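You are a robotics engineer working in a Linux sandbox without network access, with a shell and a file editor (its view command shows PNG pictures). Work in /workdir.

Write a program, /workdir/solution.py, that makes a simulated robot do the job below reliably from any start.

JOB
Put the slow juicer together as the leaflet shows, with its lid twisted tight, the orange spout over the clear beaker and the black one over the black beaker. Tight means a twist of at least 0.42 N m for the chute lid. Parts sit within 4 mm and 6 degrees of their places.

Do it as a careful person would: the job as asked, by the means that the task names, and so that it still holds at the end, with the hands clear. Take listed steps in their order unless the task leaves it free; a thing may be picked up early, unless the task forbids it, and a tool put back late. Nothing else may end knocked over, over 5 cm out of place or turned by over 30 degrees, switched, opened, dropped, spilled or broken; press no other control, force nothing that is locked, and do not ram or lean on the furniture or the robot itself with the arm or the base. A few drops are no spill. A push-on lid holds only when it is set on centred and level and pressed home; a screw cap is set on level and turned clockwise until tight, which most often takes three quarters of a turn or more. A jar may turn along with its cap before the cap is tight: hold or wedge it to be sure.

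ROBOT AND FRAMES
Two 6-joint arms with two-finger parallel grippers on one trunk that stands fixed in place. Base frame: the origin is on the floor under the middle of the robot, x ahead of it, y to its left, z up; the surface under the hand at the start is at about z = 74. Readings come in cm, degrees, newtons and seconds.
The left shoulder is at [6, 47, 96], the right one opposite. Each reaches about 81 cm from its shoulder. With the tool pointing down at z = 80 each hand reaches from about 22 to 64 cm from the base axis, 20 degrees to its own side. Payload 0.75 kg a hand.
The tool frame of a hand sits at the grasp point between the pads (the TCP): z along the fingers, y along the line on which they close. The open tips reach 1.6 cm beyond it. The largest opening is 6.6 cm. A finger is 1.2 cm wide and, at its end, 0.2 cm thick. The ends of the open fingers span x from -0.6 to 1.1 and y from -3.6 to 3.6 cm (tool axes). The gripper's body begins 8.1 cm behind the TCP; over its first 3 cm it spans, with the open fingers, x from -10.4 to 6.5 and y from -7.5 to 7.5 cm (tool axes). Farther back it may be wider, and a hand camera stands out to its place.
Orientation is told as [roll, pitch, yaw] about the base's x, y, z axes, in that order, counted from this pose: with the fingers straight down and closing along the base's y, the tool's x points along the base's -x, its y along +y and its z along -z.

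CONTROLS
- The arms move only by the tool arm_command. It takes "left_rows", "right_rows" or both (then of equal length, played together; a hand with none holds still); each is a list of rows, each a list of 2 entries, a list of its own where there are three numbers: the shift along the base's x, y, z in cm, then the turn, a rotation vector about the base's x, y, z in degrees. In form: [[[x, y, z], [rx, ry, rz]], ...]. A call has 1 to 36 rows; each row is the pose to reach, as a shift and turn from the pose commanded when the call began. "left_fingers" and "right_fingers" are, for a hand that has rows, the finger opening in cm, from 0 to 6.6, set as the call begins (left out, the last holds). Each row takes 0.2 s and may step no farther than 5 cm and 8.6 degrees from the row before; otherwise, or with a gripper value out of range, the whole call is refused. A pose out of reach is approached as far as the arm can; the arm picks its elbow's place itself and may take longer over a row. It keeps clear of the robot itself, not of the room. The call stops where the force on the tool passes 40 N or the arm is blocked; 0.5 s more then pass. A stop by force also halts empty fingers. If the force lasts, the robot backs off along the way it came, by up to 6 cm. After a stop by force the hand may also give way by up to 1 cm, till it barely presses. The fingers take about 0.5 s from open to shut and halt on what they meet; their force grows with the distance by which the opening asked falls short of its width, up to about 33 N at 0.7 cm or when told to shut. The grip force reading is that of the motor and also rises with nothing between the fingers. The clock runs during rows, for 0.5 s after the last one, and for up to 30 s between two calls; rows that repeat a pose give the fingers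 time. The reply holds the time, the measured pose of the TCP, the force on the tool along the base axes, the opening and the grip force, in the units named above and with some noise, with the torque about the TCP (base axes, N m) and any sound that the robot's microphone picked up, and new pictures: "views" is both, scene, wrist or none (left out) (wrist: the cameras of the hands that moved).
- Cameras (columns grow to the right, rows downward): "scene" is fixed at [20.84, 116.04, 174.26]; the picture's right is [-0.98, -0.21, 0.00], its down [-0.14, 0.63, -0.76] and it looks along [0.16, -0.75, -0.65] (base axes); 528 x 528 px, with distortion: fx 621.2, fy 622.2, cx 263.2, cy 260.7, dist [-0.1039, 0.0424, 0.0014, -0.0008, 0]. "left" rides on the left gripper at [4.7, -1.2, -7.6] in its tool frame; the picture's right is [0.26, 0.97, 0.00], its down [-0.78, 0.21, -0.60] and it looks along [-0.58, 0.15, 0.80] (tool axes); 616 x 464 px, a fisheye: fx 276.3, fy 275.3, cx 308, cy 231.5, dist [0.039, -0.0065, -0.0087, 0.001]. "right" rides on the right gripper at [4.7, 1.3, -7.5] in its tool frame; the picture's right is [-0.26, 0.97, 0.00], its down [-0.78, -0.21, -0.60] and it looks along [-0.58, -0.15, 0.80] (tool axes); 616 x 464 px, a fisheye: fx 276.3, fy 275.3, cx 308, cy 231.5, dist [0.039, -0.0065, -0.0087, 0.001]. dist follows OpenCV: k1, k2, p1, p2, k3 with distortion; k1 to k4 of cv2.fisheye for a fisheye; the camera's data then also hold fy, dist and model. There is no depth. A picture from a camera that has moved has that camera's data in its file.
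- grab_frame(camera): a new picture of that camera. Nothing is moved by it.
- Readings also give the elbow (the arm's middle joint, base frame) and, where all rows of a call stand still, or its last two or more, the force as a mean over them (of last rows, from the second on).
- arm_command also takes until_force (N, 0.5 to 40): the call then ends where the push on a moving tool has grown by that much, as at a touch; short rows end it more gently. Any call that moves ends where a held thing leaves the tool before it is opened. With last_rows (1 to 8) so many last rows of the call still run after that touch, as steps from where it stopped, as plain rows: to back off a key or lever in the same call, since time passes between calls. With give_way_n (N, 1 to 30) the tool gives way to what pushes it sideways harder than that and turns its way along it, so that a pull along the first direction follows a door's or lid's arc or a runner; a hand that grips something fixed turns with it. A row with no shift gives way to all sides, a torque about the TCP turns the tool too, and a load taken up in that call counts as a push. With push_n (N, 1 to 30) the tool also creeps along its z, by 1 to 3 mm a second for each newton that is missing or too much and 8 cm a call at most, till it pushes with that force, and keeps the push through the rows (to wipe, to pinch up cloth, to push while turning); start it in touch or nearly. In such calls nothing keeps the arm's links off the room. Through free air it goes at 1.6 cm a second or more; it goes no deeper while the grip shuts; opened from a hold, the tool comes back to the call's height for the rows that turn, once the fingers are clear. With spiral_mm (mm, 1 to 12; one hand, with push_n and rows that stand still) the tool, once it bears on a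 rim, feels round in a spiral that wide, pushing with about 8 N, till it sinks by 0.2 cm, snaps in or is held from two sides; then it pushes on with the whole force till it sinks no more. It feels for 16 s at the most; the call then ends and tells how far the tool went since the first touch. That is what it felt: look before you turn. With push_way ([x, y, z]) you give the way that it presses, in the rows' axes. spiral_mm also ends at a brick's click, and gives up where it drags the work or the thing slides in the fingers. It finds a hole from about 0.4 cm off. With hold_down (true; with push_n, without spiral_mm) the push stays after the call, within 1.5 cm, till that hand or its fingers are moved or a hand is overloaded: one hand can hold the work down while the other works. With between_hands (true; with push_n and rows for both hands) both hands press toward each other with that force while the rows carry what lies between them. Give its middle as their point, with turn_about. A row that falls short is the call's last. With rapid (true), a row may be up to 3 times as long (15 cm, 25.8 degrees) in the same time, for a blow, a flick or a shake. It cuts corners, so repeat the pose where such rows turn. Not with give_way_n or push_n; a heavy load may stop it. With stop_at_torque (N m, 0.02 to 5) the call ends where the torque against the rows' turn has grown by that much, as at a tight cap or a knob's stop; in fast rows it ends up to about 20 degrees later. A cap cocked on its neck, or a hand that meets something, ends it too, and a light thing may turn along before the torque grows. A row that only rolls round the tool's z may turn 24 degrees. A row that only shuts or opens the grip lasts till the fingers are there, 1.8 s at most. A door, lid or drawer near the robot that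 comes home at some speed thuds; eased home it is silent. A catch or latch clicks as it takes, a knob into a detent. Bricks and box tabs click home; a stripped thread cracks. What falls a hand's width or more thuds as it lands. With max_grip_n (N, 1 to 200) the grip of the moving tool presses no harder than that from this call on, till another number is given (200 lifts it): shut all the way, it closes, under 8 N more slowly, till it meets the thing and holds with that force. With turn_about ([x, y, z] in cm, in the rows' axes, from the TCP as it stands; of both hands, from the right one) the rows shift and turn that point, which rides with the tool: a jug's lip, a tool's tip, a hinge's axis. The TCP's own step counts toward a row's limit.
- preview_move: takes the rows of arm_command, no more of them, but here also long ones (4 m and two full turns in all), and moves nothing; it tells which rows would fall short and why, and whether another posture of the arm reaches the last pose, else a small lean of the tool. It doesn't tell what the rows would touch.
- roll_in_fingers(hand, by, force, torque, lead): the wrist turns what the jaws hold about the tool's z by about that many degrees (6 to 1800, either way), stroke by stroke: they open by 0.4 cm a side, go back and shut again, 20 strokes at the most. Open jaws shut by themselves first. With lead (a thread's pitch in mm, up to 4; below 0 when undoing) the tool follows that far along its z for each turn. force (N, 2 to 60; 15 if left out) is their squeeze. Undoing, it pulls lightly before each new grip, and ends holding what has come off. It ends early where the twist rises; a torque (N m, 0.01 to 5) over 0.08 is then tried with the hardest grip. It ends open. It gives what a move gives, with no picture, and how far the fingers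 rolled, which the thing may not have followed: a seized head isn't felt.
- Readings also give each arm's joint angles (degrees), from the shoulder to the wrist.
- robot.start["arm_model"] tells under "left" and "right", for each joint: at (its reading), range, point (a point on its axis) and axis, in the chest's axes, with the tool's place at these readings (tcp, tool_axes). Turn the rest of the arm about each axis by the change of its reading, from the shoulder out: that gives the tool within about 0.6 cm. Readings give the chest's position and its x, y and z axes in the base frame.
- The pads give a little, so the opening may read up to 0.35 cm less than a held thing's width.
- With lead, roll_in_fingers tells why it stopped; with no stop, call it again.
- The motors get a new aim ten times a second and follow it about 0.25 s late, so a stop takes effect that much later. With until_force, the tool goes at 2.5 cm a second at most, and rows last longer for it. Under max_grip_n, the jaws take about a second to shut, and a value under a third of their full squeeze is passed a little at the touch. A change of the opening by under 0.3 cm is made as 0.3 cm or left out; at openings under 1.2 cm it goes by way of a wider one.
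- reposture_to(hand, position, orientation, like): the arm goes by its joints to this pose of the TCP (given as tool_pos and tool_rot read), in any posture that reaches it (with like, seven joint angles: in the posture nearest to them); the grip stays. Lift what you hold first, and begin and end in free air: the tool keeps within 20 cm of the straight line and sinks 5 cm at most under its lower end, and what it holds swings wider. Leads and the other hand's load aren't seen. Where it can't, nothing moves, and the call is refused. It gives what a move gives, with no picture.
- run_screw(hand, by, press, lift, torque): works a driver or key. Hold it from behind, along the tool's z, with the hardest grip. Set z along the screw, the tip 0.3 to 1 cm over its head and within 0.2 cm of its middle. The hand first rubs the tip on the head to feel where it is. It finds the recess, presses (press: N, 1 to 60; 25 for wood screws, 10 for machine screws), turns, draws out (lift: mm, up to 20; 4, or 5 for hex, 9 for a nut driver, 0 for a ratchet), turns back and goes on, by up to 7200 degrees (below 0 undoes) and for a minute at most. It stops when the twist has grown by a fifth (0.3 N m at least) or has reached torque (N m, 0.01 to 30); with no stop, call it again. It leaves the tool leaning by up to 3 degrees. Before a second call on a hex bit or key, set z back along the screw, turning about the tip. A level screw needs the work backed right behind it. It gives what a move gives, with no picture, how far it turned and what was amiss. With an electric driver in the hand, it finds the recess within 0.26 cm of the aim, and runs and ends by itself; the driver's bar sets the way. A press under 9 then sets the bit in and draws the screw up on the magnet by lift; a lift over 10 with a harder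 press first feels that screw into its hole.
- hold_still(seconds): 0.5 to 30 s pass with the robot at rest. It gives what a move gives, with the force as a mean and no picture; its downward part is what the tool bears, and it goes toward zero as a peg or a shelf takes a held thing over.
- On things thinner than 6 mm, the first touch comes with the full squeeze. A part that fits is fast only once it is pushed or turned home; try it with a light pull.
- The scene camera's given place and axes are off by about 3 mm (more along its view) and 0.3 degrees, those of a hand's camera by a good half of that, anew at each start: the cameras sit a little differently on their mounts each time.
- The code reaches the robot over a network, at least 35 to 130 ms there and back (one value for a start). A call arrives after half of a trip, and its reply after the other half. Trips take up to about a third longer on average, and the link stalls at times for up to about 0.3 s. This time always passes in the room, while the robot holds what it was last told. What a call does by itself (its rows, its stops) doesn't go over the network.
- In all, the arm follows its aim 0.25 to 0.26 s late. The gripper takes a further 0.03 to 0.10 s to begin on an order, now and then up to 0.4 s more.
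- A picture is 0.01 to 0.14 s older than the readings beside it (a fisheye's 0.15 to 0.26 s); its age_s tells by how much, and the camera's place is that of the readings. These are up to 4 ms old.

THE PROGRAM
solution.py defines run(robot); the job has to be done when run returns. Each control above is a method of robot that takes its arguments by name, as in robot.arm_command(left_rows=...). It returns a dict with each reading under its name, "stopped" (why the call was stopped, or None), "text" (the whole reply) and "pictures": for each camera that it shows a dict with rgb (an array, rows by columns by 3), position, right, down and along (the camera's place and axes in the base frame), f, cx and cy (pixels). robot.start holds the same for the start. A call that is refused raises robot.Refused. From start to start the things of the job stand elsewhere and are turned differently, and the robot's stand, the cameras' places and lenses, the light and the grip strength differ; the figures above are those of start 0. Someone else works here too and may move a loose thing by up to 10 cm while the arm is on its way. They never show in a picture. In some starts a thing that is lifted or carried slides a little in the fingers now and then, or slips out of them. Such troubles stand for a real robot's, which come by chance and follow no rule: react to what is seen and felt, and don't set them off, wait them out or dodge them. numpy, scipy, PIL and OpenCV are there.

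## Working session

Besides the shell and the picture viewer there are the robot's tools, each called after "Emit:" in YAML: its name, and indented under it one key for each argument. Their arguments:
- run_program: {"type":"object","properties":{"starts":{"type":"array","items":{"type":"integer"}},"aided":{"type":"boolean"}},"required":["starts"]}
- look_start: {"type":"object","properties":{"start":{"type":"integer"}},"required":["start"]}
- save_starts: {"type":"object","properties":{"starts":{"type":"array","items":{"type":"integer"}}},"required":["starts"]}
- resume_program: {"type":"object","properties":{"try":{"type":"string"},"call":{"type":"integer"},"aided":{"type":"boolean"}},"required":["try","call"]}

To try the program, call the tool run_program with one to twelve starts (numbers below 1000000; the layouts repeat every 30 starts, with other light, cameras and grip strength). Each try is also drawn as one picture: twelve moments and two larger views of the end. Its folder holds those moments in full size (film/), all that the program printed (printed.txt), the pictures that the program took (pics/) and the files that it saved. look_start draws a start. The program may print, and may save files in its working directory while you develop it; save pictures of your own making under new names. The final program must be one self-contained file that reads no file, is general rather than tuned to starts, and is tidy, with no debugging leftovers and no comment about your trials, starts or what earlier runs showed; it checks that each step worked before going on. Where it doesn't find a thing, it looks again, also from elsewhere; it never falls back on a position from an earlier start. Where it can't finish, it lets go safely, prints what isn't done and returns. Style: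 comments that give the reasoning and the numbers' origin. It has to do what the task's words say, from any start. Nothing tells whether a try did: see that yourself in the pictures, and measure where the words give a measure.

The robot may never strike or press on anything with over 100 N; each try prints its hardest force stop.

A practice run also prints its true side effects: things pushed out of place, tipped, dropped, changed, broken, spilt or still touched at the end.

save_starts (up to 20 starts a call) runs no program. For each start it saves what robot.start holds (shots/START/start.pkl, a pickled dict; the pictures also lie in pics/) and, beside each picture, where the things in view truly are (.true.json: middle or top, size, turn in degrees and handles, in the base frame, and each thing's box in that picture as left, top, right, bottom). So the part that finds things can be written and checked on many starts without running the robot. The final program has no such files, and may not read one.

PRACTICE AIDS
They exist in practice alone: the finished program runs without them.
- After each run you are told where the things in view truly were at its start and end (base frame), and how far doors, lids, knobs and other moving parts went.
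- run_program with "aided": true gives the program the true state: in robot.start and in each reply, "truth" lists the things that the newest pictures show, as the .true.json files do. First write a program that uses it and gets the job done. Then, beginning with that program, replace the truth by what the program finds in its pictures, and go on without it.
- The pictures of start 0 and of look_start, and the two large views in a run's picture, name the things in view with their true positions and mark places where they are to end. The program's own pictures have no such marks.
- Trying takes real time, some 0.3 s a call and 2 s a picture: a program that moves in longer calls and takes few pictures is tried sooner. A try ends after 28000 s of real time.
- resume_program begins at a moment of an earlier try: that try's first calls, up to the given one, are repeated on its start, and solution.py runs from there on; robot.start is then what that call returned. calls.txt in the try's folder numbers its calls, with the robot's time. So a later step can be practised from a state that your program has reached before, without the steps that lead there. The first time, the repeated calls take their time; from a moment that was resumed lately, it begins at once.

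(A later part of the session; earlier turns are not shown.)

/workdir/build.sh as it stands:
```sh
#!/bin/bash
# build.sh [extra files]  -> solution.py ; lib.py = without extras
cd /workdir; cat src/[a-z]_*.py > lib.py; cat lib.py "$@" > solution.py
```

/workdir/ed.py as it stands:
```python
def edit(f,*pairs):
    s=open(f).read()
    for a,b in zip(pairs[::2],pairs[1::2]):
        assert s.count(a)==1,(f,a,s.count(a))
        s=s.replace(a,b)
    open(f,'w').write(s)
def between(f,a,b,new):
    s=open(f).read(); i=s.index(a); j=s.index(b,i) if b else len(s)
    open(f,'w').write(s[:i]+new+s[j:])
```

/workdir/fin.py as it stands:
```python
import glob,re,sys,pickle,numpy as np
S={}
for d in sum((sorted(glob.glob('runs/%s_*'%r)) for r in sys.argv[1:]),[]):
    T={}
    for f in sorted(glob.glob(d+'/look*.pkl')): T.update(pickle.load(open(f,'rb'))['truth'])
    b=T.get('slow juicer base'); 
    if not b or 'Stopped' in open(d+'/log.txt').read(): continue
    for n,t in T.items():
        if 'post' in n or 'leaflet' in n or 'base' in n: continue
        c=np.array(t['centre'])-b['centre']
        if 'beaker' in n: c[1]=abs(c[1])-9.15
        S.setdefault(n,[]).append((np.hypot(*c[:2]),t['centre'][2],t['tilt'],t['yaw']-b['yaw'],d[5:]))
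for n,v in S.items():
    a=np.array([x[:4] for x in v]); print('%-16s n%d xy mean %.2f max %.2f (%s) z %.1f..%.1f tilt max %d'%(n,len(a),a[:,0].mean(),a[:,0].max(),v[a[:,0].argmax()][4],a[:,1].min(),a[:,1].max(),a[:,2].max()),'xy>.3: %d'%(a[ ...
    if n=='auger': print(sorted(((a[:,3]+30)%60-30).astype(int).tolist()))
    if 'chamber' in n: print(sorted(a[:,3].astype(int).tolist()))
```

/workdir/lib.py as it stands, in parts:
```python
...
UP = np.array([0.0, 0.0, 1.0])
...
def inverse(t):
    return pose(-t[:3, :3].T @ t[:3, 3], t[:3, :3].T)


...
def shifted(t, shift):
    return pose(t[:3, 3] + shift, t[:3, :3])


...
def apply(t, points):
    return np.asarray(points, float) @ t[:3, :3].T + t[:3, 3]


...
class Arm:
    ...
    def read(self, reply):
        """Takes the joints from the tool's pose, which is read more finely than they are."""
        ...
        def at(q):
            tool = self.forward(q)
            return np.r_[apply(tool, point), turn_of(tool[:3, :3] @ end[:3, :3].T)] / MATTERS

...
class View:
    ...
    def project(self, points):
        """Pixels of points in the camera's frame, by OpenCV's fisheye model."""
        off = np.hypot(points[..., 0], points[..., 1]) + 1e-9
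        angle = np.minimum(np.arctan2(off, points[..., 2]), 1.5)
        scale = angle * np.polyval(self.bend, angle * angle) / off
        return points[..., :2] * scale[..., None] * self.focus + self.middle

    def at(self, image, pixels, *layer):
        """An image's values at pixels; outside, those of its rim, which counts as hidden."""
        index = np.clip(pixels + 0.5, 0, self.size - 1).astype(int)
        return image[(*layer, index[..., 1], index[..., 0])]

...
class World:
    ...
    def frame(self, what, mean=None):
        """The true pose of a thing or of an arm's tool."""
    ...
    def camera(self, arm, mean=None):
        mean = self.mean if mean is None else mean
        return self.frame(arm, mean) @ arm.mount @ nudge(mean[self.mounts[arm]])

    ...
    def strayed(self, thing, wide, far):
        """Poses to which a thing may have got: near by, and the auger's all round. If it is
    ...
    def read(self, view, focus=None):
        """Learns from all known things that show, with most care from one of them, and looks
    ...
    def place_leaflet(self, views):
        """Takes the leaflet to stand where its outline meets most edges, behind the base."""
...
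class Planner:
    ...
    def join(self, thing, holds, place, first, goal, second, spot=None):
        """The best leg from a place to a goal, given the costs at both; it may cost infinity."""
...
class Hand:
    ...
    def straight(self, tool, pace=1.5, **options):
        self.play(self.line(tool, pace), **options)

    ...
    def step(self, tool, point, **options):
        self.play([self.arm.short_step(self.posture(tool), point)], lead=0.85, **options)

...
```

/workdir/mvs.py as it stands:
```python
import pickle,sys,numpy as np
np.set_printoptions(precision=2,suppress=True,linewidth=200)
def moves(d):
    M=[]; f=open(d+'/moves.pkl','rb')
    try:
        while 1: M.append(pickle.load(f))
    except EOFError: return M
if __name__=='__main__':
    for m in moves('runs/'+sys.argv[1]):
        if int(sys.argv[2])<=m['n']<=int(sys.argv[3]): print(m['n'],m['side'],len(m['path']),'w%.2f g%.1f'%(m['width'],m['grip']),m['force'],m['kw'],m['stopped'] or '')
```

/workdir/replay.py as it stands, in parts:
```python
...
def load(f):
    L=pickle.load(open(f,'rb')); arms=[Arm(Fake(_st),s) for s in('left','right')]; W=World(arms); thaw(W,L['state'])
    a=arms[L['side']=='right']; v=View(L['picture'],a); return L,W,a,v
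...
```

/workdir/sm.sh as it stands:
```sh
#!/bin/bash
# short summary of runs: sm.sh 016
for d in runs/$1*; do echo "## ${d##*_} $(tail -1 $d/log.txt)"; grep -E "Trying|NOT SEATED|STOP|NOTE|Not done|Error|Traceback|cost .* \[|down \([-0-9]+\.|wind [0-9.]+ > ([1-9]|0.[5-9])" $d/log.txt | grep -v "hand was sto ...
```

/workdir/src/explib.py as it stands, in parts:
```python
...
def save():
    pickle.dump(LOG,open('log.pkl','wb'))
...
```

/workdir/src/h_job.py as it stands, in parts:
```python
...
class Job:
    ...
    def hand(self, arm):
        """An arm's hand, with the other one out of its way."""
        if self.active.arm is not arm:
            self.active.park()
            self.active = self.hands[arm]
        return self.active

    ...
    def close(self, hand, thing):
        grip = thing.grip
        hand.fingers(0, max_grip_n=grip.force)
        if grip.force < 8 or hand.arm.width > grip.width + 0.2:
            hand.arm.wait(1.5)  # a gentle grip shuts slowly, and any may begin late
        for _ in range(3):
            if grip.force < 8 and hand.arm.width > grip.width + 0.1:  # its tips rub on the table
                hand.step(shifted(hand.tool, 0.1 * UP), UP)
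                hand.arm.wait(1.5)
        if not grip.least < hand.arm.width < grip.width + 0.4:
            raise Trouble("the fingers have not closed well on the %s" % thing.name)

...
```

Emit:
resume_program:
  try: "027_start80"
  call: 97
  aided: true

```text
start 80: the program ran to its end; ended at 309 s after 99 calls; force stops 0; side effects: none; picture: runs/029_start80/film.png
truly, at the start (base frame, cm): juice beaker middle [29.8, -30.7, 77.3], turned 159.0 degrees; pulp beaker middle [45.3, 61.3, 77.3], turned -126.0 degrees; shaft seal middle [56.2, 44.3, 74.5], turned 53.0 degrees; juicing chamber middle [45.5, 43.3, 77.7], turned -103.0 degrees; wiper cage middle [27.8, 15.4, 77.2], turned -67.0 degrees; strainer cone middle [49.8, -23.8, 77.4], turned -37.0 degrees; auger middle [56.1, 11.1, 77.8], turned 95.0 degrees; feed funnel middle [27.8, 39.6, 75.7], turned 55.0 degrees; food pusher middle [53.1, -4.4, 77.9], turned -125.0 degrees; chute lid middle [27.9, 56.9, 77.3], turned -152.0 degrees; slow juicer base middle [43.0, 18.0, 80.7], turned -90.0 degrees
truly, at the end (base frame, cm): juice beaker middle [43.0, 8.8, 78.5], turned 70.0 degrees; pulp beaker middle [43.1, 27.2, 78.5], turned 25.0 degrees; shaft seal middle [42.9, 18.0, 84.0], turned -64.0 degrees; juicing chamber middle [45.5, 43.3, 77.7], turned -103.0 degrees; wiper cage middle [27.8, 15.4, 77.2], turned -67.0 degrees; strainer cone middle [49.8, -23.8, 77.4], turned -37.0 degrees; auger middle [56.1, 11.1, 77.8], turned 95.0 degrees; feed funnel middle [27.8, 39.6, 75.7], turned 55.0 degrees; food pusher middle [53.1, -4.4, 77.9], turned -125.0 degrees; chute lid middle [27.9, 56.9, 77.3], turned -152.0 degrees; slow juicer base middle [43.0, 18.0,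 80.7], turned -90.0 degrees; juicer leaflet middle [72.7, 40.4, 87.3], turned -91.0 degrees; long post middle [48.0, -75.5, 81.7], turned -90.0 degrees; long post middle [48.0, -80.5, 81.7], turned -90.0 degrees
== [97] seal: left tilt 20 az 79>-39 cost 1.5
Trying again: the fingers have not closed well on the seal
== [120] seal: left tilt 20 az 79>-39 cost 1.5
Trying again: the fingers have not closed well on the seal
== [143] seal: left tilt 20 az 79>-39 cost 1.5
Trying again: the fingers have not closed well on the seal
== [161] seal: left tilt 20 az 79>-39 cost 1.5
   SEATED seal off [-0.01 -0.06 -0.01] lean 0.1 yaw -31.0 | true [42.9, 18.0, 84.0] tilt 0 yaw -64.0
```

```bash
cd /workdir; export OMP_NUM_THREADS=1 OPENBLAS_NUM_THREADS=1; cat > t17.py <<'E'
from replay import *
from mvs import moves
d='runs/029_start80'
L,W,a,v=load(sorted(glob.glob(d+'/look*.pkl'))[1]); W.read(v,W.things['seal'])
print('seal',W.frame(W.things['seal'])[:3,3],L['truth']['shaft seal']['centre'],'base',W.frame(W.things['base'])[:3,3],'offs',W.mean[W.joints[a]],np.sqrt(np.diag(W.cover))[W.joints[a]])
for m in moves(d):
    if m['n']<166 or m['n']<180:
        def tips(q):
            a.q=q; T=W.frame(a); return ' '.join('%.2f'%(apply(T,(0.8,s*m['width']/2,1.65))[2]-74) for s in(-1,1))
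        print(m['n'],len(m['path']),'w%.2f g%.1f'%(m['width'],m['grip']),m['force'],'tips want',tips(m['path'][-1]),'got',tips(m['q']),'strain',m['strain1'],m['kw'])
E
python t17.py | cut -c1-170 | head -60
```

```text
seal [57.51 37.65 74.00] [57.3, 37.2, 74.5] base [43.12 18.36 74.00] offs [-0.54 -0.52  0.31  0.52 -0.27  1.01] [0.30 0.34 0.54 0.29 0.36 0.38]
98 20 w6.50 g0.1 [-11.70   3.60  -0.20] tips want 10.04 10.07 got 10.04 10.04 strain [0.00 0.00 0.00 0.00 0.00 0.00] {}
101 5 w4.81 g0.0 [ 2.40 -1.70  3.70] tips want 2.55 2.55 got 2.70 2.69 strain [0.00 0.00 0.00 0.00 0.00 0.00] {}
104 4 w4.78 g0.1 [-5.40  0.30  5.70] tips want 0.20 0.20 got 0.34 0.32 strain [0.00 0.00 0.00 0.00 0.00 0.00] {}
105 1 w4.78 g0.0 [-4.50 -0.10  6.10] tips want 0.22 0.20 got 0.33 0.31 strain [0.00 0.00 0.00 0.00 0.00 0.00] {'touching': True}
106 1 w4.84 g0.8 [ 3.20 -2.80  5.60] tips want 0.16 0.15 got 0.33 0.31 strain [0.00 0.00 0.00 0.00 0.00 0.00] {'touching': True}
107 1 w4.81 g0.5 [-5.80 -1.00  7.30] tips want 0.19 0.18 got 0.33 0.32 strain [0.00 0.00 0.00 0.00 0.00 0.00] {'touching': True}
108 1 w4.81 g0.0 [-8.60  0.50  7.10] tips want 0.20 0.20 got 0.33 0.32 strain [0.00 0.00 0.00 0.00 0.00 0.00] {'touching': True}
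109 1 w4.81 g0.3 [-3.10 -0.50  5.80] tips want 0.20 0.20 got 0.33 0.31 strain [0.00 0.00 0.00 0.00 0.00 0.00] {'touching': True}
110 1 w4.41 g2.5 [ 0.10 -3.20  9.20] tips want 0.33 0.32 got 0.28 0.30 strain [0.00 0.00 0.00 0.00 0.00 0.00] {'max_grip_n': 5}
112 1 w4.12 g3.7 [-4.70 -0.90  8.80] tips want 0.28 0.30 got 0.28 0.30 strain [0.00 0.00 0.00 0.00 0.00 0.00] {}
114 1 w4.12 g3.5 [-3.30 -1.80  8.00] tips want 0.28 0.30 got 0.28 0.30 strain [0.00 0.00 0.00 0.00 0.00 0.00] {}
116 1 w4.12 g3.9 [-3.50 -1.60  9.60] tips want 0.28 0.30 got 0.28 0.30 strain [0.00 0.00 0.00 0.00 0.00 0.00] {}
119 1 w5.83 g0.0 [-0.60  0.80  0.90] tips want 0.28 0.30 got 0.31 0.33 strain [0.00 0.00 0.00 0.00 0.00 0.00] {'max_grip_n': 200}
120 5 w5.86 g0.0 [ 1.30  0.10 -4.90] tips want 3.11 3.13 got 3.17 3.14 strain [0.00 0.00 0.00 0.00 0.00 0.00] {}
121 5 w6.61 g0.0 [ 0.80  0.60 -4.10] tips want 10.18 10.18 got 10.35 10.33 strain [0.00 0.00 0.00 0.00 0.00 0.00] {}
124 5 w4.81 g0.1 [ 1.70 -0.90  2.80] tips want 2.54 2.54 got 2.30 2.31 strain [0.00 0.00 0.00 0.00 0.00 0.00] {}
127 4 w4.76 g0.2 [-3.10 -0.30  7.90] tips want 0.19 0.19 got 0.30 0.33 strain [0.00 0.00 0.00 0.00 0.00 0.00] {}
128 1 w4.73 g0.1 [-5.80  0.60  8.90] tips want 0.18 0.18 got 0.30 0.33 strain [0.00 0.00 0.00 0.00 0.00 0.00] {'touching': True}
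129 1 w4.70 g0.1 [-3.30 -1.30  8.80] tips want 0.18 0.18 got 0.29 0.32 strain [0.00 0.00 0.00 0.00 0.00 0.00] {'touching': True}
130 1 w4.73 g0.1 [-8.60 -0.30  8.80] tips want 0.29 0.30 got 0.30 0.31 strain [0.00 0.00 0.00 0.00 0.00 0.00] {'touching': True}
131 1 w4.87 g2.1 [-5.50 -1.70  8.20] tips want 0.18 0.18 got 0.33 0.32 strain [0.00 0.00 0.00 0.00 0.00 0.00] {'touching': True}
132 1 w4.84 g1.3 [-3.00 -2.20  8.70] tips want 0.27 0.28 got 0.31 0.31 strain [0.00 0.00 0.00 0.00 0.00 0.00] {'touching': True}
133 1 w4.67 g3.3 [-1.70 -4.00  9.60] tips want 0.31 0.31 got 0.29 0.31 strain [0.00 0.00 0.00 0.00 0.00 0.00] {'max_grip_n': 5}
135 1 w4.41 g4.8 [-3.40 -2.10 10.30] tips want 0.29 0.31 got 0.29 0.31 strain [0.00 0.00 0.00 0.00 0.00 0.00] {}
137 1 w4.41 g4.3 [-4.60 -1.40  9.30] tips want 0.30 0.31 got 0.29 0.31 strain [0.00 0.00 0.00 0.00 0.00 0.00] {}
139 1 w4.38 g4.3 [-4.50 -2.30 10.10] tips want 0.30 0.31 got 0.29 0.31 strain [0.00 0.00 0.00 0.00 0.00 0.00] {}
142 1 w6.09 g0.0 [-0.90 -0.40 -0.50] tips want 0.29 0.31 got 0.32 0.34 strain [0.00 0.00 0.00 0.00 0.00 0.00] {'max_grip_n': 200}
143 5 w6.09 g0.1 [ 0.10  0.30 -4.90] tips want 3.12 3.14 got 3.11 3.07 strain [0.00 0.00 0.00 0.00 0.00 0.00] {}
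144 5 w6.61 g0.1 [-0.80 -0.80 -4.00] tips want 10.16 10.17 got 10.29 10.29 strain [0.00 0.00 0.00 0.00 0.00 0.00] {}
147 5 w4.81 g0.0 [ 1.80 -1.40  2.30] tips want 2.53 2.53 got 2.41 2.42 strain [0.00 0.00 0.00 0.00 0.00 0.00] {}
150 4 w4.76 g0.1 [-2.80 -0.30  6.70] tips want 0.20 0.20 got 0.31 0.32 strain [0.00 0.00 0.00 0.00 0.00 0.00] {}
151 1 w4.38 g3.1 [ 3.00 -3.50  7.50] tips want 0.31 0.32 got 0.29 0.31 strain [0.00 0.00 0.00 0.00 0.00 0.00] {'max_grip_n': 5}
153 1 w4.09 g3.6 [-3.20 -0.80  8.30] tips want 0.30 0.31 got 0.30 0.31 strain [0.00 0.00 0.00 0.00 0.00 0.00] {}
155 1 w4.09 g3.9 [-3.40 -0.20  8.00] tips want 0.30 0.31 got 0.30 0.31 strain [0.00 0.00 0.00 0.00 0.00 0.00] {}
157 1 w4.09 g3.5 [-3.70 -1.10  8.50] tips want 0.30 0.31 got 0.30 0.31 strain [0.00 0.00 0.00 0.00 0.00 0.00] {}
160 1 w5.77 g0.1 [-1.70  0.70  0.90] tips want 0.30 0.32 got 0.32 0.36 strain [0.00 0.00 0.00 0.00 0.00 0.00] {'max_grip_n': 200}
161 5 w5.80 g0.0 [ 0.30  0.70 -4.30] tips want 3.14 3.18 got 3.11 3.14 strain [0.00 0.00 0.00 0.00 0.00 0.00] {}
162 5 w6.61 g0.1 [ 0.00  0.10 -4.40] tips want 10.18 10.18 got 10.14 10.13 strain [0.00 0.00 0.00 0.00 0.00 0.00] {}
165 5 w4.81 g0.0 [ 1.00 -0.50  3.20] tips want 2.55 2.55 got 2.48 2.47 strain [0.00 0.00 0.00 0.00 0.00 0.00] {}
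168 4 w4.84 g1.4 [-10.90   1.20   7.00] tips want 0.20 0.20 got 0.30 0.30 strain [0.00 0.00 0.00 0.00 0.00 0.00] {}
169 1 w2.93 g3.4 [-10.30   2.10   6.40] tips want 0.30 0.30 got 0.29 0.30 strain [0.00 0.00 0.00 0.00 0.00 0.00] {'max_grip_n': 5}
171 3 w2.90 g3.5 [ 4.40 -1.20 -5.30] tips want 3.32 3.32 got 3.35 3.34 strain [0.00 0.00 0.00 0.00 0.00 0.00] {}
174 26 w2.90 g3.0 [ 0.30 -0.50  3.20] tips want 16.90 16.89 got 16.68 16.70 strain [0.00 0.00 0.00 0.00 0.00 0.00] {}
177 5 w2.90 g3.0 [ 0.40 -1.30  3.30] tips want 15.31 15.28 got 15.22 15.19 strain [0.00 0.00 0.00 0.00 0.00 0.00] {}
```

```bash
cd /workdir && python - <<'E'
from ed import *
edit('src/h_job.py','''                hand.step(shifted(hand.tool, 0.1 * UP), UP)
''','''                hand.straight(shifted(hand.tool, 0.15 * UP))
''')
E
./build.sh src/dbg.py src/look_hook.txt
```

```text
(no output)
```

Emit:
resume_program:
  try: "027_start80"
  call: 97
  aided: true

```text
start 80: the program ran to its end; ended at 228 s after 43 calls; force stops 0; side effects: none; picture: runs/030_start80/film.png
truly, at the start (base frame, cm): juice beaker middle [29.8, -30.7, 77.3], turned 159.0 degrees; pulp beaker middle [45.3, 61.3, 77.3], turned -126.0 degrees; shaft seal middle [56.2, 44.3, 74.5], turned 53.0 degrees; juicing chamber middle [45.5, 43.3, 77.7], turned -103.0 degrees; wiper cage middle [27.8, 15.4, 77.2], turned -67.0 degrees; strainer cone middle [49.8, -23.8, 77.4], turned -37.0 degrees; auger middle [56.1, 11.1, 77.8], turned 95.0 degrees; feed funnel middle [27.8, 39.6, 75.7], turned 55.0 degrees; food pusher middle [53.1, -4.4, 77.9], turned -125.0 degrees; chute lid middle [27.9, 56.9, 77.3], turned -152.0 degrees; slow juicer base middle [43.0, 18.0, 80.7], turned -90.0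 degrees
truly, at the end (base frame, cm): juice beaker middle [43.0, 8.8, 78.5], turned 70.0 degrees; pulp beaker middle [43.1, 27.2, 78.5], turned 25.0 degrees; shaft seal middle [43.0, 18.1, 84.0], turned -63.0 degrees; juicing chamber middle [45.5, 43.3, 77.7], turned -103.0 degrees; wiper cage middle [27.8, 15.4, 77.2], turned -67.0 degrees; strainer cone middle [49.8, -23.8, 77.4], turned -37.0 degrees; auger middle [56.1, 11.1, 77.8], turned 95.0 degrees; feed funnel middle [27.8, 39.6, 75.7], turned 55.0 degrees; food pusher middle [53.1, -4.4, 77.9], turned -125.0 degrees; chute lid middle [27.9, 56.9, 77.3], turned -152.0 degrees; slow juicer base middle [43.0, 18.0, 80.7], turned -90.0 degrees; juicer leaflet middle [72.7, 40.4, 87.3], turned -91.0 degrees; long post middle [48.0, -75.5, 81.7], turned -90.0 degrees; long post middle [48.0, -80.5, 81.7], turned -90.0 degrees
== [97] seal: left tilt 20 az 79>-39 cost 1.5
   SEATED seal off [-0.05 -0.03 -0.00] lean 0.0 yaw -31.3 | true [43.0, 18.1, 84.0] tilt 0 yaw -63.0
```

```bash
cd /workdir && cat leaf.py | head -30; ls -la v | head -40
```

```text
from replay import *
def one(d):
    fs=sorted(glob.glob(d+'/look*.pkl'))[:8]; V=[]
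    for f in fs: L,W,a,v=load(f); W.read(v); V.append(v)
    t0=time.time(); W.place_leaflet(V); b=W.frame(W.things['base'])[:3,3]
    print(d,W.leaflet[:2,3]-b[:2],'%.0f'%heading(W.leaflet[:,0]),'%.1fs'%(time.time()-t0))
    v=V[0]; im=v.rgb.clip(0,255).astype(np.uint8).copy(); P=np.vstack([line(a,b)[:,:3] for a,b in zip(LEAFLET,np.roll(LEAFLET,1,0))])
    for u in v.project(apply(v.back@W.leaflet,P))[::3]: cv2.circle(im,u.astype(int).tolist(),2,(255,0,255),-1)
    return Image.fromarray(im[::-1,::-1]).resize((308,232))
if __name__=='__main__':
    ds=sum((sorted(glob.glob('runs/%s*'%r)) for r in sys.argv[1:]),[]); mont([one(d) for d in ds],'v/a.png',4,1,labels=[d[-2:] for d in ds])
total 43680
drwxr-xr-x 2 agent agent     4096 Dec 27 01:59 .
drwxr-xr-x 9 agent agent     4096 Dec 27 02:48 ..
-rw-r--r-- 1 agent agent   745161 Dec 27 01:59 a.png
-rw-r--r-- 1 agent agent  1752248 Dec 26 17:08 b.png
-rw-r--r-- 1 agent agent   312514 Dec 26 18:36 base.png
-rw-r--r-- 1 agent agent   397290 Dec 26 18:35 chamber.png
-rw-r--r-- 1 agent agent 37924802 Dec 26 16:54 err0.pkl
-rw-r--r-- 1 agent agent  1758206 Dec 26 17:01 m.png
-rw-r--r-- 1 agent agent  1184250 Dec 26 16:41 m2.png
-rw-r--r-- 1 agent agent   285952 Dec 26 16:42 p80_left.npy
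-rw-r--r-- 1 agent agent   285952 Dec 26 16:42 p80_right.npy
-rw-r--r-- 1 agent agent    59330 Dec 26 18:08 rows.pkl
```

```bash
cd /workdir && export OMP_NUM_THREADS=1 OPENBLAS_NUM_THREADS=1
cat > lf2.py <<'E'
from replay import *
# rectify the leaflet from the wrist picture that shows most of it, close by
res=[]
for d in sorted(glob.glob('runs/027_start8[2368]')):
    fs=sorted(glob.glob(d+'/look*.pkl')); V=[]
    for f in fs[:8]: L,W,a,v=load(f); W.read(v); V.append(v)
    W.place_leaflet(V); lf=W.leaflet
    u,w=np.meshgrid(np.linspace(21.5,-21.5,1290),np.linspace(1.02,-.02,900)); P=apply(lf,np.dstack([13.5*w,u,26.5*w]))
    for f in fs[::2]:
        L,W2,a,v=load(f); back=inverse(W2.camera(a)); px=v.project(apply(back,P[::30,::30])); ok=v.at(v.free,px)
        res.append((ok.mean()**2*cv2.contourArea(px[[0,0,-1,-1],[0,-1,-1,0]].astype(np.float32)),f,lf))
res.sort(key=lambda r:-r[0]); _,f,lf=res[0]; print(f,res[0][0])
L,W2,a,v=load(f); P=apply(lf,np.dstack([13.5*w,u,26.5*w])); px=v.project(apply(inverse(W2.camera(a)),P)).astype(np.float32)
Image.fromarray(cv2.remap(np.asarray(L['picture']['rgb'],np.uint8),px,None,cv2.INTER_LANCZOS4)).save('v/a.png')
E
rm -f v/a.png; python lf2.py
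```

```text
runs/027_start82/look009.pkl 30528.477341073576
```

View /workdir/v/a.png

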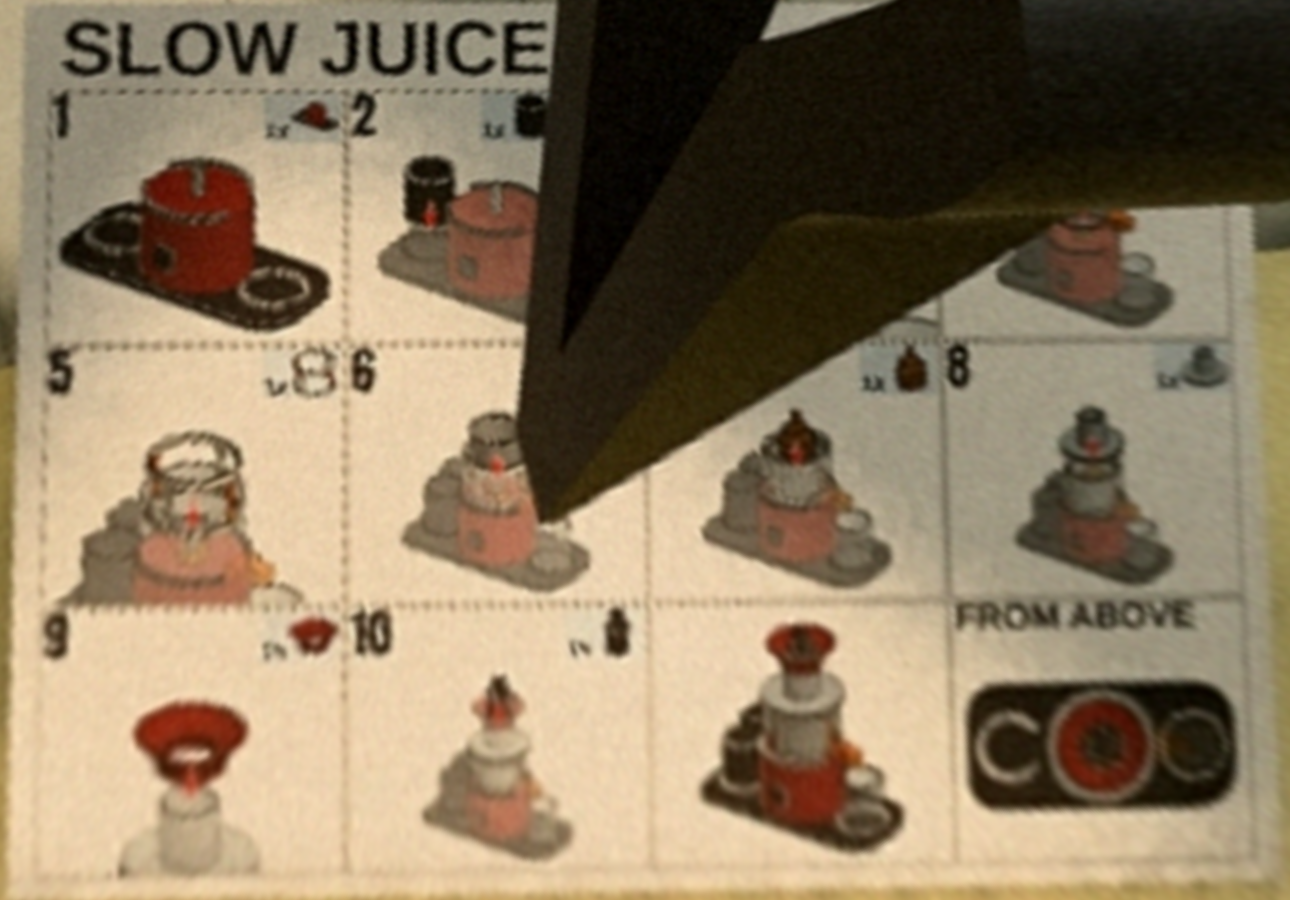

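```bash
cd /workdir && ./build.sh src/dbg.py && awk 'length>100{print FILENAME":"FNR": "length}' src/[a-z]_*.py; python -c "import solution"
```

```text
(no output)
```

Emit:
run_program:
  starts: [90,91,92,93,94,95,96,97,98,99,100,109]
  aided: true

```text
start 90: the program ran to its end; ended at 576 s after 440 calls; force stops 0; side effects: none; picture: runs/031_start90/film.png
truly, at the start (base frame, cm): juice beaker middle [43.9, -38.0, 77.3], turned 17.0 degrees; pulp beaker middle [38.3, 21.1, 77.3], turned 124.0 degrees; shaft seal middle [43.5, 36.8, 74.5], turned -70.0 degrees; juicing chamber middle [53.6, 26.9, 77.7], turned -5.0 degrees; wiper cage middle [51.3, -25.1, 77.2], turned -90.0 degrees; strainer cone middle [54.9, -39.1, 77.4], turned 152.0 degrees; auger middle [31.1, -19.7, 77.8], turned 73.0 degrees; feed funnel middle [34.5, 3.1, 75.7], turned 175.0 degrees; food pusher middle [63.9, -18.2, 77.9], turned 125.0 degrees; chute lid middle [44.0, 48.0, 77.3], turned 119.0 degrees; slow juicer base middle [48.0, -2.0, 80.7], turned -90.0 degrees
truly, at the end (base frame, cm): juice beaker middle [48.0, -11.1, 78.5], turned -173.0 degrees; pulp beaker middle [48.0, 7.1, 78.5], turned -19.0 degrees; juicing chamber middle [48.1, -2.1, 87.2], turned -92.0 degrees; feed funnel middle [48.1, -2.1, 97.3], turned -172.0 degrees; food pusher middle [48.1, -2.0, 96.4], turned 175.0 degrees; chute lid middle [48.1, -2.1, 93.5], turned -143.0 degrees
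END calls 440 t 576

start 91: the program ran to its end; ended at 567 s after 427 calls; force stops 0; side effects: none; picture: runs/031_start91/film.png
truly, at the start (base frame, cm): juice beaker middle [29.0, -25.7, 77.3], turned -127.0 degrees; pulp beaker middle [55.3, 64.7, 77.3], turned 173.0 degrees; shaft seal middle [24.4, 34.2, 74.5], turned 156.0 degrees; juicing chamber middle [44.2, 46.1, 77.7], turned -89.0 degrees; wiper cage middle [28.4, 7.2, 77.2], turned -78.0 degrees; strainer cone middle [63.0, -15.5, 77.4], turned 102.0 degrees; auger middle [44.5, -0.9, 77.8], turned 155.0 degrees; feed funnel middle [57.1, 26.5, 75.7], turned 86.0 degrees; food pusher middle [53.9, 13.0, 77.9], turned 22.0 degrees; chute lid middle [36.2, 64.5, 77.3], turned 55.0 degrees; slow juicer base middle [43.0, 18.0, 80.7], turned -90.0 degrees
truly, at the end (base frame, cm): juice beaker middle [42.9, 8.8, 78.5], turned 131.0 degrees; pulp beaker middle [43.1, 27.1, 78.5], turned 1.0 degrees; juicing chamber middle [43.1, 17.9, 87.2], turned -90.0 degrees; feed funnel middle [43.1, 17.9, 97.3], turned 66.0 degrees; food pusher middle [43.1, 17.9, 96.4], turned 153.0 degrees; chute lid middle [43.1, 17.9, 93.5], turned 145.0 degrees; long post middle [48.0, -75.5, 81.7], turned -90.0 degrees; long post middle [48.0, -80.5, 81.7], turned -90.0 degrees
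END calls 427 t 567

start 92: the program ran to its end; ended at 621 s after 457 calls; force stops 0; side effects: none; picture: runs/031_start92/film.png
truly, at the start (base frame, cm): juice beaker middle [38.2, -29.8, 77.3], turned 7.0 degrees; pulp beaker middle [59.1, 50.0, 77.3], turned -157.0 degrees; shaft seal middle [48.6, 47.3, 74.5], turned 0.0 degrees; juicing chamber middle [51.6, 34.1, 77.7], turned -78.0 degrees; wiper cage middle [55.3, -21.9, 77.2], turned 117.0 degrees; strainer cone middle [36.1, -4.6, 77.4], turned -163.0 degrees; auger middle [43.9, -18.9, 77.8], turned 106.0 degrees; feed funnel middle [35.0, 33.3, 75.7], turned 67.0 degrees; food pusher middle [35.0, -21.5, 77.9], turned -139.0 degrees; chute lid middle [38.0, 54.5, 77.3], turned 112.0 degrees; slow juicer base middle [53.0, 8.0, 80.7], turned -90.0 degrees
truly, at the end (base frame, cm): juice beaker middle [53.0, -1.1, 78.5], turned -63.0 degrees; pulp beaker middle [53.1, 17.2, 78.5], turned 48.0 degrees; juicing chamber middle [53.1, 8.0, 87.2], turned -90.0 degrees; feed funnel middle [53.0, 8.0, 97.3], turned -6.0 degrees; food pusher middle [53.0, 7.9, 96.4], turned -51.0 degrees; chute lid middle [53.1, 8.0, 93.5], turned 106.0 degrees
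END calls 457 t 621

start 93: the program ran to its end; ended at 553 s after 428 calls; force stops 0; side effects: none; picture: runs/031_start93/film.png
truly, at the start (base frame, cm): juice beaker middle [29.7, -36.1, 77.3], turned -119.0 degrees; pulp beaker middle [47.8, 45.2, 77.3], turned 22.0 degrees; shaft seal middle [58.3, 13.8, 74.5], turned 93.0 degrees; juicing chamber middle [48.7, 27.0, 77.7], turned -90.0 degrees; wiper cage middle [66.9, -13.4, 77.2], turned 83.0 degrees; strainer cone middle [41.0, -42.1, 77.4], turned -85.0 degrees; auger middle [35.6, -5.8, 77.8], turned -102.0 degrees; feed funnel middle [33.4, 32.3, 75.7], turned 151.0 degrees; food pusher middle [52.3, -36.0, 77.9], turned 93.0 degrees; chute lid middle [35.6, 52.2, 77.3], turned -106.0 degrees; slow juicer base middle [48.0, 3.0, 80.7], turned -90.0 degrees
truly, at the end (base frame, cm): juice beaker middle [48.1, -6.1, 78.5], turned 170.0 degrees; pulp beaker middle [48.1, 12.1, 78.5], turned -148.0 degrees; juicing chamber middle [48.1, 3.1, 87.2], turned -92.0 degrees; feed funnel middle [48.0, 3.1, 97.3], turned 71.0 degrees; food pusher middle [48.0, 3.1, 96.4], turned -137.0 degrees; chute lid middle [48.1, 3.1, 93.5], turned -17.0 degrees
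END calls 428 t 553

start 94: the program ran to its end; ended at 611 s after 455 calls; force stops 0; side effects: none; picture: runs/031_start94/film.png
truly, at the start (base frame, cm): juice beaker middle [29.9, -33.1, 77.3], turned 31.0 degrees; pulp beaker middle [34.5, 27.2, 77.3], turned 129.0 degrees; shaft seal middle [55.1, 33.9, 74.5], turned -112.0 degrees; juicing chamber middle [46.2, 23.3, 77.7], turned 89.0 degrees; wiper cage middle [62.6, -30.4, 77.2], turned 90.0 degrees; strainer cone middle [31.5, -17.7, 77.4], turned 37.0 degrees; auger middle [39.0, -37.4, 77.8], turned 162.0 degrees; feed funnel middle [31.9, 6.9, 75.7], turned -91.0 degrees; food pusher middle [42.3, -52.1, 77.9], turned -29.0 degrees; chute lid middle [40.6, 42.9, 77.3], turned 113.0 degrees
truly, at the end (base frame, cm): juice beaker middle [48.1, -16.1, 78.5], turned -19.0 degrees; pulp beaker middle [48.1, 2.1, 78.5], turned -130.0 degrees; juicing chamber middle [48.0, -7.2, 87.2], turned -93.0 degrees; feed funnel middle [48.0, -7.2, 97.3], turned -44.0 degrees; food pusher middle [48.1, -7.2, 96.4], turned -88.0 degrees; chute lid middle [48.0, -7.2, 93.5], turned 74.0 degrees
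END calls 455 t 611

start 95: the program ran to its end; ended at 553 s after 457 calls; force stops 0; side effects: none; picture: runs/031_start95/film.png
truly, at the start (base frame, cm): juice beaker middle [62.2, -34.0, 77.3], turned -143.0 degrees; pulp beaker middle [58.9, 50.4, 77.3], turned -2.0 degrees; shaft seal middle [38.8, 14.2, 74.5], turned -21.0 degrees; juicing chamber middle [56.4, 30.7, 77.7], turned -85.0 degrees; wiper cage middle [38.0, 0.9, 77.2], turned -61.0 degrees; strainer cone middle [49.9, -29.9, 77.4], turned 53.0 degrees; auger middle [55.3, -18.7, 77.8], turned -18.0 degrees; feed funnel middle [42.7, 27.0, 75.7], turned 165.0 degrees; food pusher middle [64.5, -17.4, 77.9], turned -173.0 degrees; chute lid middle [36.6, 45.9, 77.3], turned 6.0 degrees; slow juicer base middle [53.0, 3.0, 80.7], turned -90.0 degrees
truly, at the end (base frame, cm): juice beaker middle [53.1, -6.1, 78.5], turned -63.0 degrees; pulp beaker middle [53.1, 12.2, 78.5], turned -102.0 degrees; juicing chamber middle [53.1, 3.0, 87.2], turned -91.0 degrees; feed funnel middle [53.1, 3.0, 97.3], turned 102.0 degrees; food pusher middle [53.1, 2.9, 96.4], turned -114.0 degrees; chute lid middle [53.1, 3.0, 93.5], turned 117.0 degrees
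END calls 457 t 553

start 96: the program ran to its end; ended at 600 s after 471 calls; force stops 0; side effects: none; picture: runs/031_start96/film.png
truly, at the start (base frame, cm): juice beaker middle [55.1, -20.4, 77.3], turned 88.0 degrees; pulp beaker middle [59.0, 49.1, 77.3], turned -146.0 degrees; shaft seal middle [46.3, 37.0, 74.5], turned -137.0 degrees; juicing chamber middle [61.7, 36.5, 77.7], turned -175.0 degrees; wiper cage middle [44.8, -36.9, 77.2], turned 78.0 degrees; strainer cone middle [65.8, -25.4, 77.4], turned 40.0 degrees; auger middle [32.8, -7.8, 77.8], turned 118.0 degrees; feed funnel middle [38.4, 5.5, 75.7], turned 4.0 degrees; food pusher middle [57.9, -10.8, 77.9], turned -39.0 degrees; chute lid middle [40.8, 52.8, 77.3], turned -156.0 degrees; slow juicer base middle [53.0, 8.0, 80.7], turned -90.0 degrees
truly, at the end (base frame, cm): juice beaker middle [53.0, -1.2, 78.5], turned 88.0 degrees; pulp beaker middle [53.1, 17.1, 78.5], turned 114.0 degrees; juicing chamber middle [53.1, 8.0, 87.2], turned -91.0 degrees; feed funnel middle [53.2, 7.9, 97.3], turned -16.0 degrees; food pusher middle [53.2, 7.9, 96.4], turned -69.0 degrees; chute lid middle [53.1, 8.0, 93.5], turned -58.0 degrees
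END calls 471 t 600

start 97: the program ran to its end; ended at 593 s after 456 calls; force stops 0; side effects: none; picture: runs/031_start97/film.png
truly, at the start (base frame, cm): juice beaker middle [30.8, -30.8, 77.3], turned 161.0 degrees; pulp beaker middle [61.1, 41.6, 77.3], turned -108.0 degrees; shaft seal middle [33.4, 30.8, 74.5], turned -47.0 degrees; juicing chamber middle [55.8, 24.4, 77.7], turned -122.0 degrees; wiper cage middle [48.8, -28.9, 77.2], turned -138.0 degrees; strainer cone middle [67.9, -13.1, 77.4], turned -104.0 degrees; auger middle [41.3, -50.4, 77.8], turned 129.0 degrees; feed funnel middle [32.5, 11.7, 75.7], turned -118.0 degrees; food pusher middle [34.0, -12.4, 77.9], turned 130.0 degrees; chute lid middle [46.4, 46.9, 77.3], turned -138.0 degrees; slow juicer base middle [48.0, -2.0, 80.7], turned -90.0 degrees
truly, at the end (base frame, cm): juice beaker middle [48.0, -11.1, 78.5], turned 92.0 degrees; pulp beaker middle [48.0, 7.1, 78.5], turned 132.0 degrees; juicing chamber middle [48.1, -2.0, 87.2], turned -92.0 degrees; feed funnel middle [48.1, -2.0, 97.3], turned -81.0 degrees; food pusher middle [48.0, -2.1, 96.4], turned 40.0 degrees; chute lid middle [48.1, -2.0, 93.5], turned -28.0 degrees
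END calls 456 t 592

start 98: the program ran to its end; ended at 657 s after 475 calls; force stops 0; side effects: none; picture: runs/031_start98/film.png
truly, at the start (base frame, cm): juice beaker middle [53.3, -34.8, 77.3], turned -23.0 degrees; pulp beaker middle [51.2, 57.5, 77.3], turned -105.0 degrees; shaft seal middle [35.0, 46.8, 74.5], turned -69.0 degrees; juicing chamber middle [57.7, 35.5, 77.7], turned -139.0 degrees; wiper cage middle [62.8, -12.6, 77.2], turned -157.0 degrees; strainer cone middle [47.3, -19.7, 77.4], turned 21.0 degrees; auger middle [34.8, -10.1, 77.8], turned -125.0 degrees; feed funnel middle [33.2, 20.3, 75.7], turned 89.0 degrees; food pusher middle [29.1, -33.5, 77.9], turned -126.0 degrees; chute lid middle [34.8, 57.7, 77.3], turned 85.0 degrees; slow juicer base middle [48.0, 8.0, 80.7], turned -90.0 degrees
truly, at the end (base frame, cm): juice beaker middle [48.0, -1.1, 78.5], turned -47.0 degrees; pulp beaker middle [48.1, 17.2, 78.5], turned 59.0 degrees; juicing chamber middle [48.0, 8.0, 87.2], turned -91.0 degrees; feed funnel middle [48.0, 8.0, 97.3], turned 29.0 degrees; food pusher middle [48.0, 7.9, 96.4], turned 168.0 degrees; chute lid middle [48.0, 8.0, 93.5], turned 164.0 degrees
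END calls 475 t 657

start 99: the program ran to its end; ended at 559 s after 428 calls; force stops 0; side effects: none; picture: runs/031_start99/film.png
truly, at the start (base frame, cm): juice beaker middle [26.1, -30.3, 77.3], turned 103.0 degrees; pulp beaker middle [54.9, 38.8, 77.3], turned 111.0 degrees; shaft seal middle [30.4, 28.7, 74.5], turned 152.0 degrees; juicing chamber middle [44.0, 23.4, 77.7], turned -99.0 degrees; wiper cage middle [60.6, -17.5, 77.2], turned -46.0 degrees; strainer cone middle [48.4, -36.0, 77.4], turned -57.0 degrees; auger middle [30.6, -46.3, 77.8], turned 55.0 degrees; feed funnel middle [28.6, 13.2, 75.7], turned -127.0 degrees; food pusher middle [30.6, -7.8, 77.9], turned -138.0 degrees; chute lid middle [31.2, 42.2, 77.3], turned -83.0 degrees; slow juicer base middle [43.0, -2.0, 80.7], turned -90.0 degrees
truly, at the end (base frame, cm): juice beaker middle [43.0, -11.1, 78.5], turned 44.0 degrees; pulp beaker middle [43.0, 7.1, 78.5], turned 101.0 degrees; juicing chamber middle [43.1, -2.1, 87.2], turned -91.0 degrees; feed funnel middle [43.0, -2.1, 97.3], turned -101.0 degrees; food pusher middle [42.9, -2.0, 96.4], turned -46.0 degrees; chute lid middle [43.1, -2.1, 93.5], turned -83.0 degrees
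END calls 428 t 559

start 100: the program ran to its end; ended at 593 s after 466 calls; force stops 0; side effects: none; picture: runs/031_start100/film.png
truly, at the start (base frame, cm): juice beaker middle [31.2, -27.2, 77.3], turned 91.0 degrees; pulp beaker middle [45.7, 58.2, 77.3], turned 136.0 degrees; shaft seal middle [50.2, 14.1, 74.5], turned -142.0 degrees; juicing chamber middle [43.0, 40.2, 77.7], turned -68.0 degrees; wiper cage middle [56.8, -3.2, 77.2], turned 149.0 degrees; strainer cone middle [49.2, -26.4, 77.4], turned -117.0 degrees; auger middle [26.6, -10.7, 77.8], turned 115.0 degrees; feed funnel middle [24.0, 21.9, 75.7], turned -157.0 degrees; food pusher middle [24.3, 0.5, 77.9], turned 78.0 degrees; chute lid middle [23.4, 50.3, 77.3], turned -90.0 degrees; slow juicer base middle [38.0, 13.0, 80.7], turned -90.0 degrees
truly, at the end (base frame, cm): juice beaker middle [38.0, 3.8, 78.5], turned -118.0 degrees; pulp beaker middle [38.1, 22.1, 78.5], turned 107.0 degrees; juicing chamber middle [38.1, 13.0, 87.2], turned -91.0 degrees; feed funnel middle [38.0, 13.0, 97.3], turned -24.0 degrees; food pusher middle [38.0, 13.1, 96.4], turned 152.0 degrees; chute lid middle [38.1, 13.0, 93.5], turned -21.0 degrees; juicer leaflet middle [62.8, 40.1, 87.3], turned -92.0 degrees; long post middle [43.0, -80.5, 81.7], turned -90.0 degrees
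END calls 466 t 593

start 109: the program ran to its end; ended at 593 s after 437 calls; force stops 0; side effects: none; picture: runs/031_start109/film.png
truly, at the start (base frame, cm): juice beaker middle [38.2, -16.8, 77.3], turned -140.0 degrees; pulp beaker middle [26.4, 28.5, 77.3], turned -1.0 degrees; shaft seal middle [31.1, 48.6, 74.5], turned 122.0 degrees; juicing chamber middle [40.7, 30.5, 77.7], turned -110.0 degrees; wiper cage middle [58.9, -7.9, 77.2], turned -79.0 degrees; strainer cone middle [47.1, -33.6, 77.4], turned -141.0 degrees; auger middle [28.0, -12.1, 77.8], turned -160.0 degrees; feed funnel middle [27.8, 0.1, 75.7], turned -135.0 degrees; food pusher middle [29.8, -43.0, 77.9], turned -77.0 degrees; chute lid middle [47.5, 52.6, 77.3], turned -149.0 degrees; slow juicer base middle [43.0, 3.0, 80.7], turned -90.0 degrees; juicer leaflet middle [69.2, 24.7, 87.3], turned -83.0 degrees
truly, at the end (base frame, cm): juice beaker middle [43.0, -6.1, 78.5], turned -11.0 degrees; pulp beaker middle [43.0, 12.1, 78.5], turned 79.0 degrees; juicing chamber middle [43.0, 3.2, 87.2], turned -92.0 degrees; feed funnel middle [43.0, 3.1, 97.3], turned 127.0 degrees; food pusher middle [43.1, 3.2, 96.4], turned 82.0 degrees; chute lid middle [43.0, 3.2, 93.5], turned -30.0 degrees
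END calls 437 t 592
```

```bash
cd /workdir; mkdir -p old/src_031 && cp src/* old/src_031/; export OMP_NUM_THREADS=1 OPENBLAS_NUM_THREADS=1; ./sm.sh 031 110; python fin.py 031
```

```text
## start100 END calls 466 t 593
   NOT SEATED pusher off [0.24 0.19 0.92] lean 16.0 yaw 170.0 | true [38.0, 13.0, 96.4] tilt 0 yaw 152.0
0.52 0.61 0.63 0.58 0.62 0.83 1.18 
## start109 END calls 437 t 592
0.57 0.59 0.62 0.62 0.62 0.76 0.78 
## start90 END calls 440 t 576
   [278] wind 0.5 > 0.5
0.59 0.59 0.57 0.68 0.50 0.66 0.67 
## start91 END calls 427 t 567
0.54 0.55 0.58 0.71 0.86 0.71 0.57 
## start92 END calls 457 t 621
== [232] auger: right tilt 20 az 115>70 cost 1.1 [35.80  6.80] lean 0
0.66 0.74 0.71 0.67 0.67 0.80 0.94 
## start93 END calls 428 t 553
0.60 0.65 0.65 0.66 0.62 0.65 0.76 
## start94 END calls 455 t 611
Trying again: the juice beaker has moved
0.55 0.59 0.62 0.67 0.62 0.83 0.96 
## start95 END calls 457 t 553
0.54 0.61 0.67 0.64 0.58 0.66 0.72 
## start96 END calls 471 t 600
== [399] pusher: right tilt 20 az 39>70 cost 0.9 [35.80  2.60] lean 0
0.60 0.63 0.58 0.65 0.63 0.61 0.64 
## start97 END calls 456 t 592
   [295] wind 2.6 > 0.5
0.59 0.63 0.66 0.69 0.65 0.66 0.74 
## start98 END calls 475 t 657
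Trying again: the right hand can't reach there
== [415] pusher: right tilt 43 az 55>146 cost 1.4 [31.00  0.20] lean 0
0.45 0.49 0.68 0.67 0.67 0.66 0.86 
## start99 END calls 428 t 559
Trying again: the chamber is not where it was
0.63 0.57 0.61 0.60 0.68 0.79 0.95 
juice beaker     n12 xy mean 0.07 max 0.11 (031_start93) z 78.5..78.5 tilt max 0 xy>.3: 0
pulp beaker      n12 xy mean 0.09 max 0.11 (031_start93) z 78.5..78.5 tilt max 0 xy>.3: 0
shaft seal       n12 xy mean 0.08 max 0.14 (031_start99) z 84.0..84.0 tilt max 0 xy>.3: 0
juicing chamber  n12 xy mean 0.12 max 0.20 (031_start109) z 87.2..87.2 tilt max 0 xy>.3: 0
[-3, -2, -2, -2, -2, -1, -1, -1, -1, -1, 0, 0]
wiper cage       n12 xy mean 0.13 max 0.22 (031_start90) z 87.1..87.1 tilt max 0 xy>.3: 0
strainer cone    n12 xy mean 0.11 max 0.20 (031_start109) z 87.3..87.3 tilt max 0 xy>.3: 0
auger            n12 xy mean 0.06 max 0.14 (031_start90) z 88.3..88.3 tilt max 0 xy>.3: 0
[-3, -1, -1, 0, 0, 0, 1, 1, 1, 1, 1, 2]
feed funnel      n12 xy mean 0.10 max 0.22 (031_start96) z 97.3..97.3 tilt max 0 xy>.3: 0
food pusher      n12 xy mean 0.14 max 0.22 (031_start96) z 96.4..96.4 tilt max 0 xy>.3: 0
chute lid        n12 xy mean 0.12 max 0.20 (031_start109) z 93.5..93.5 tilt max 0 xy>.3: 0
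```

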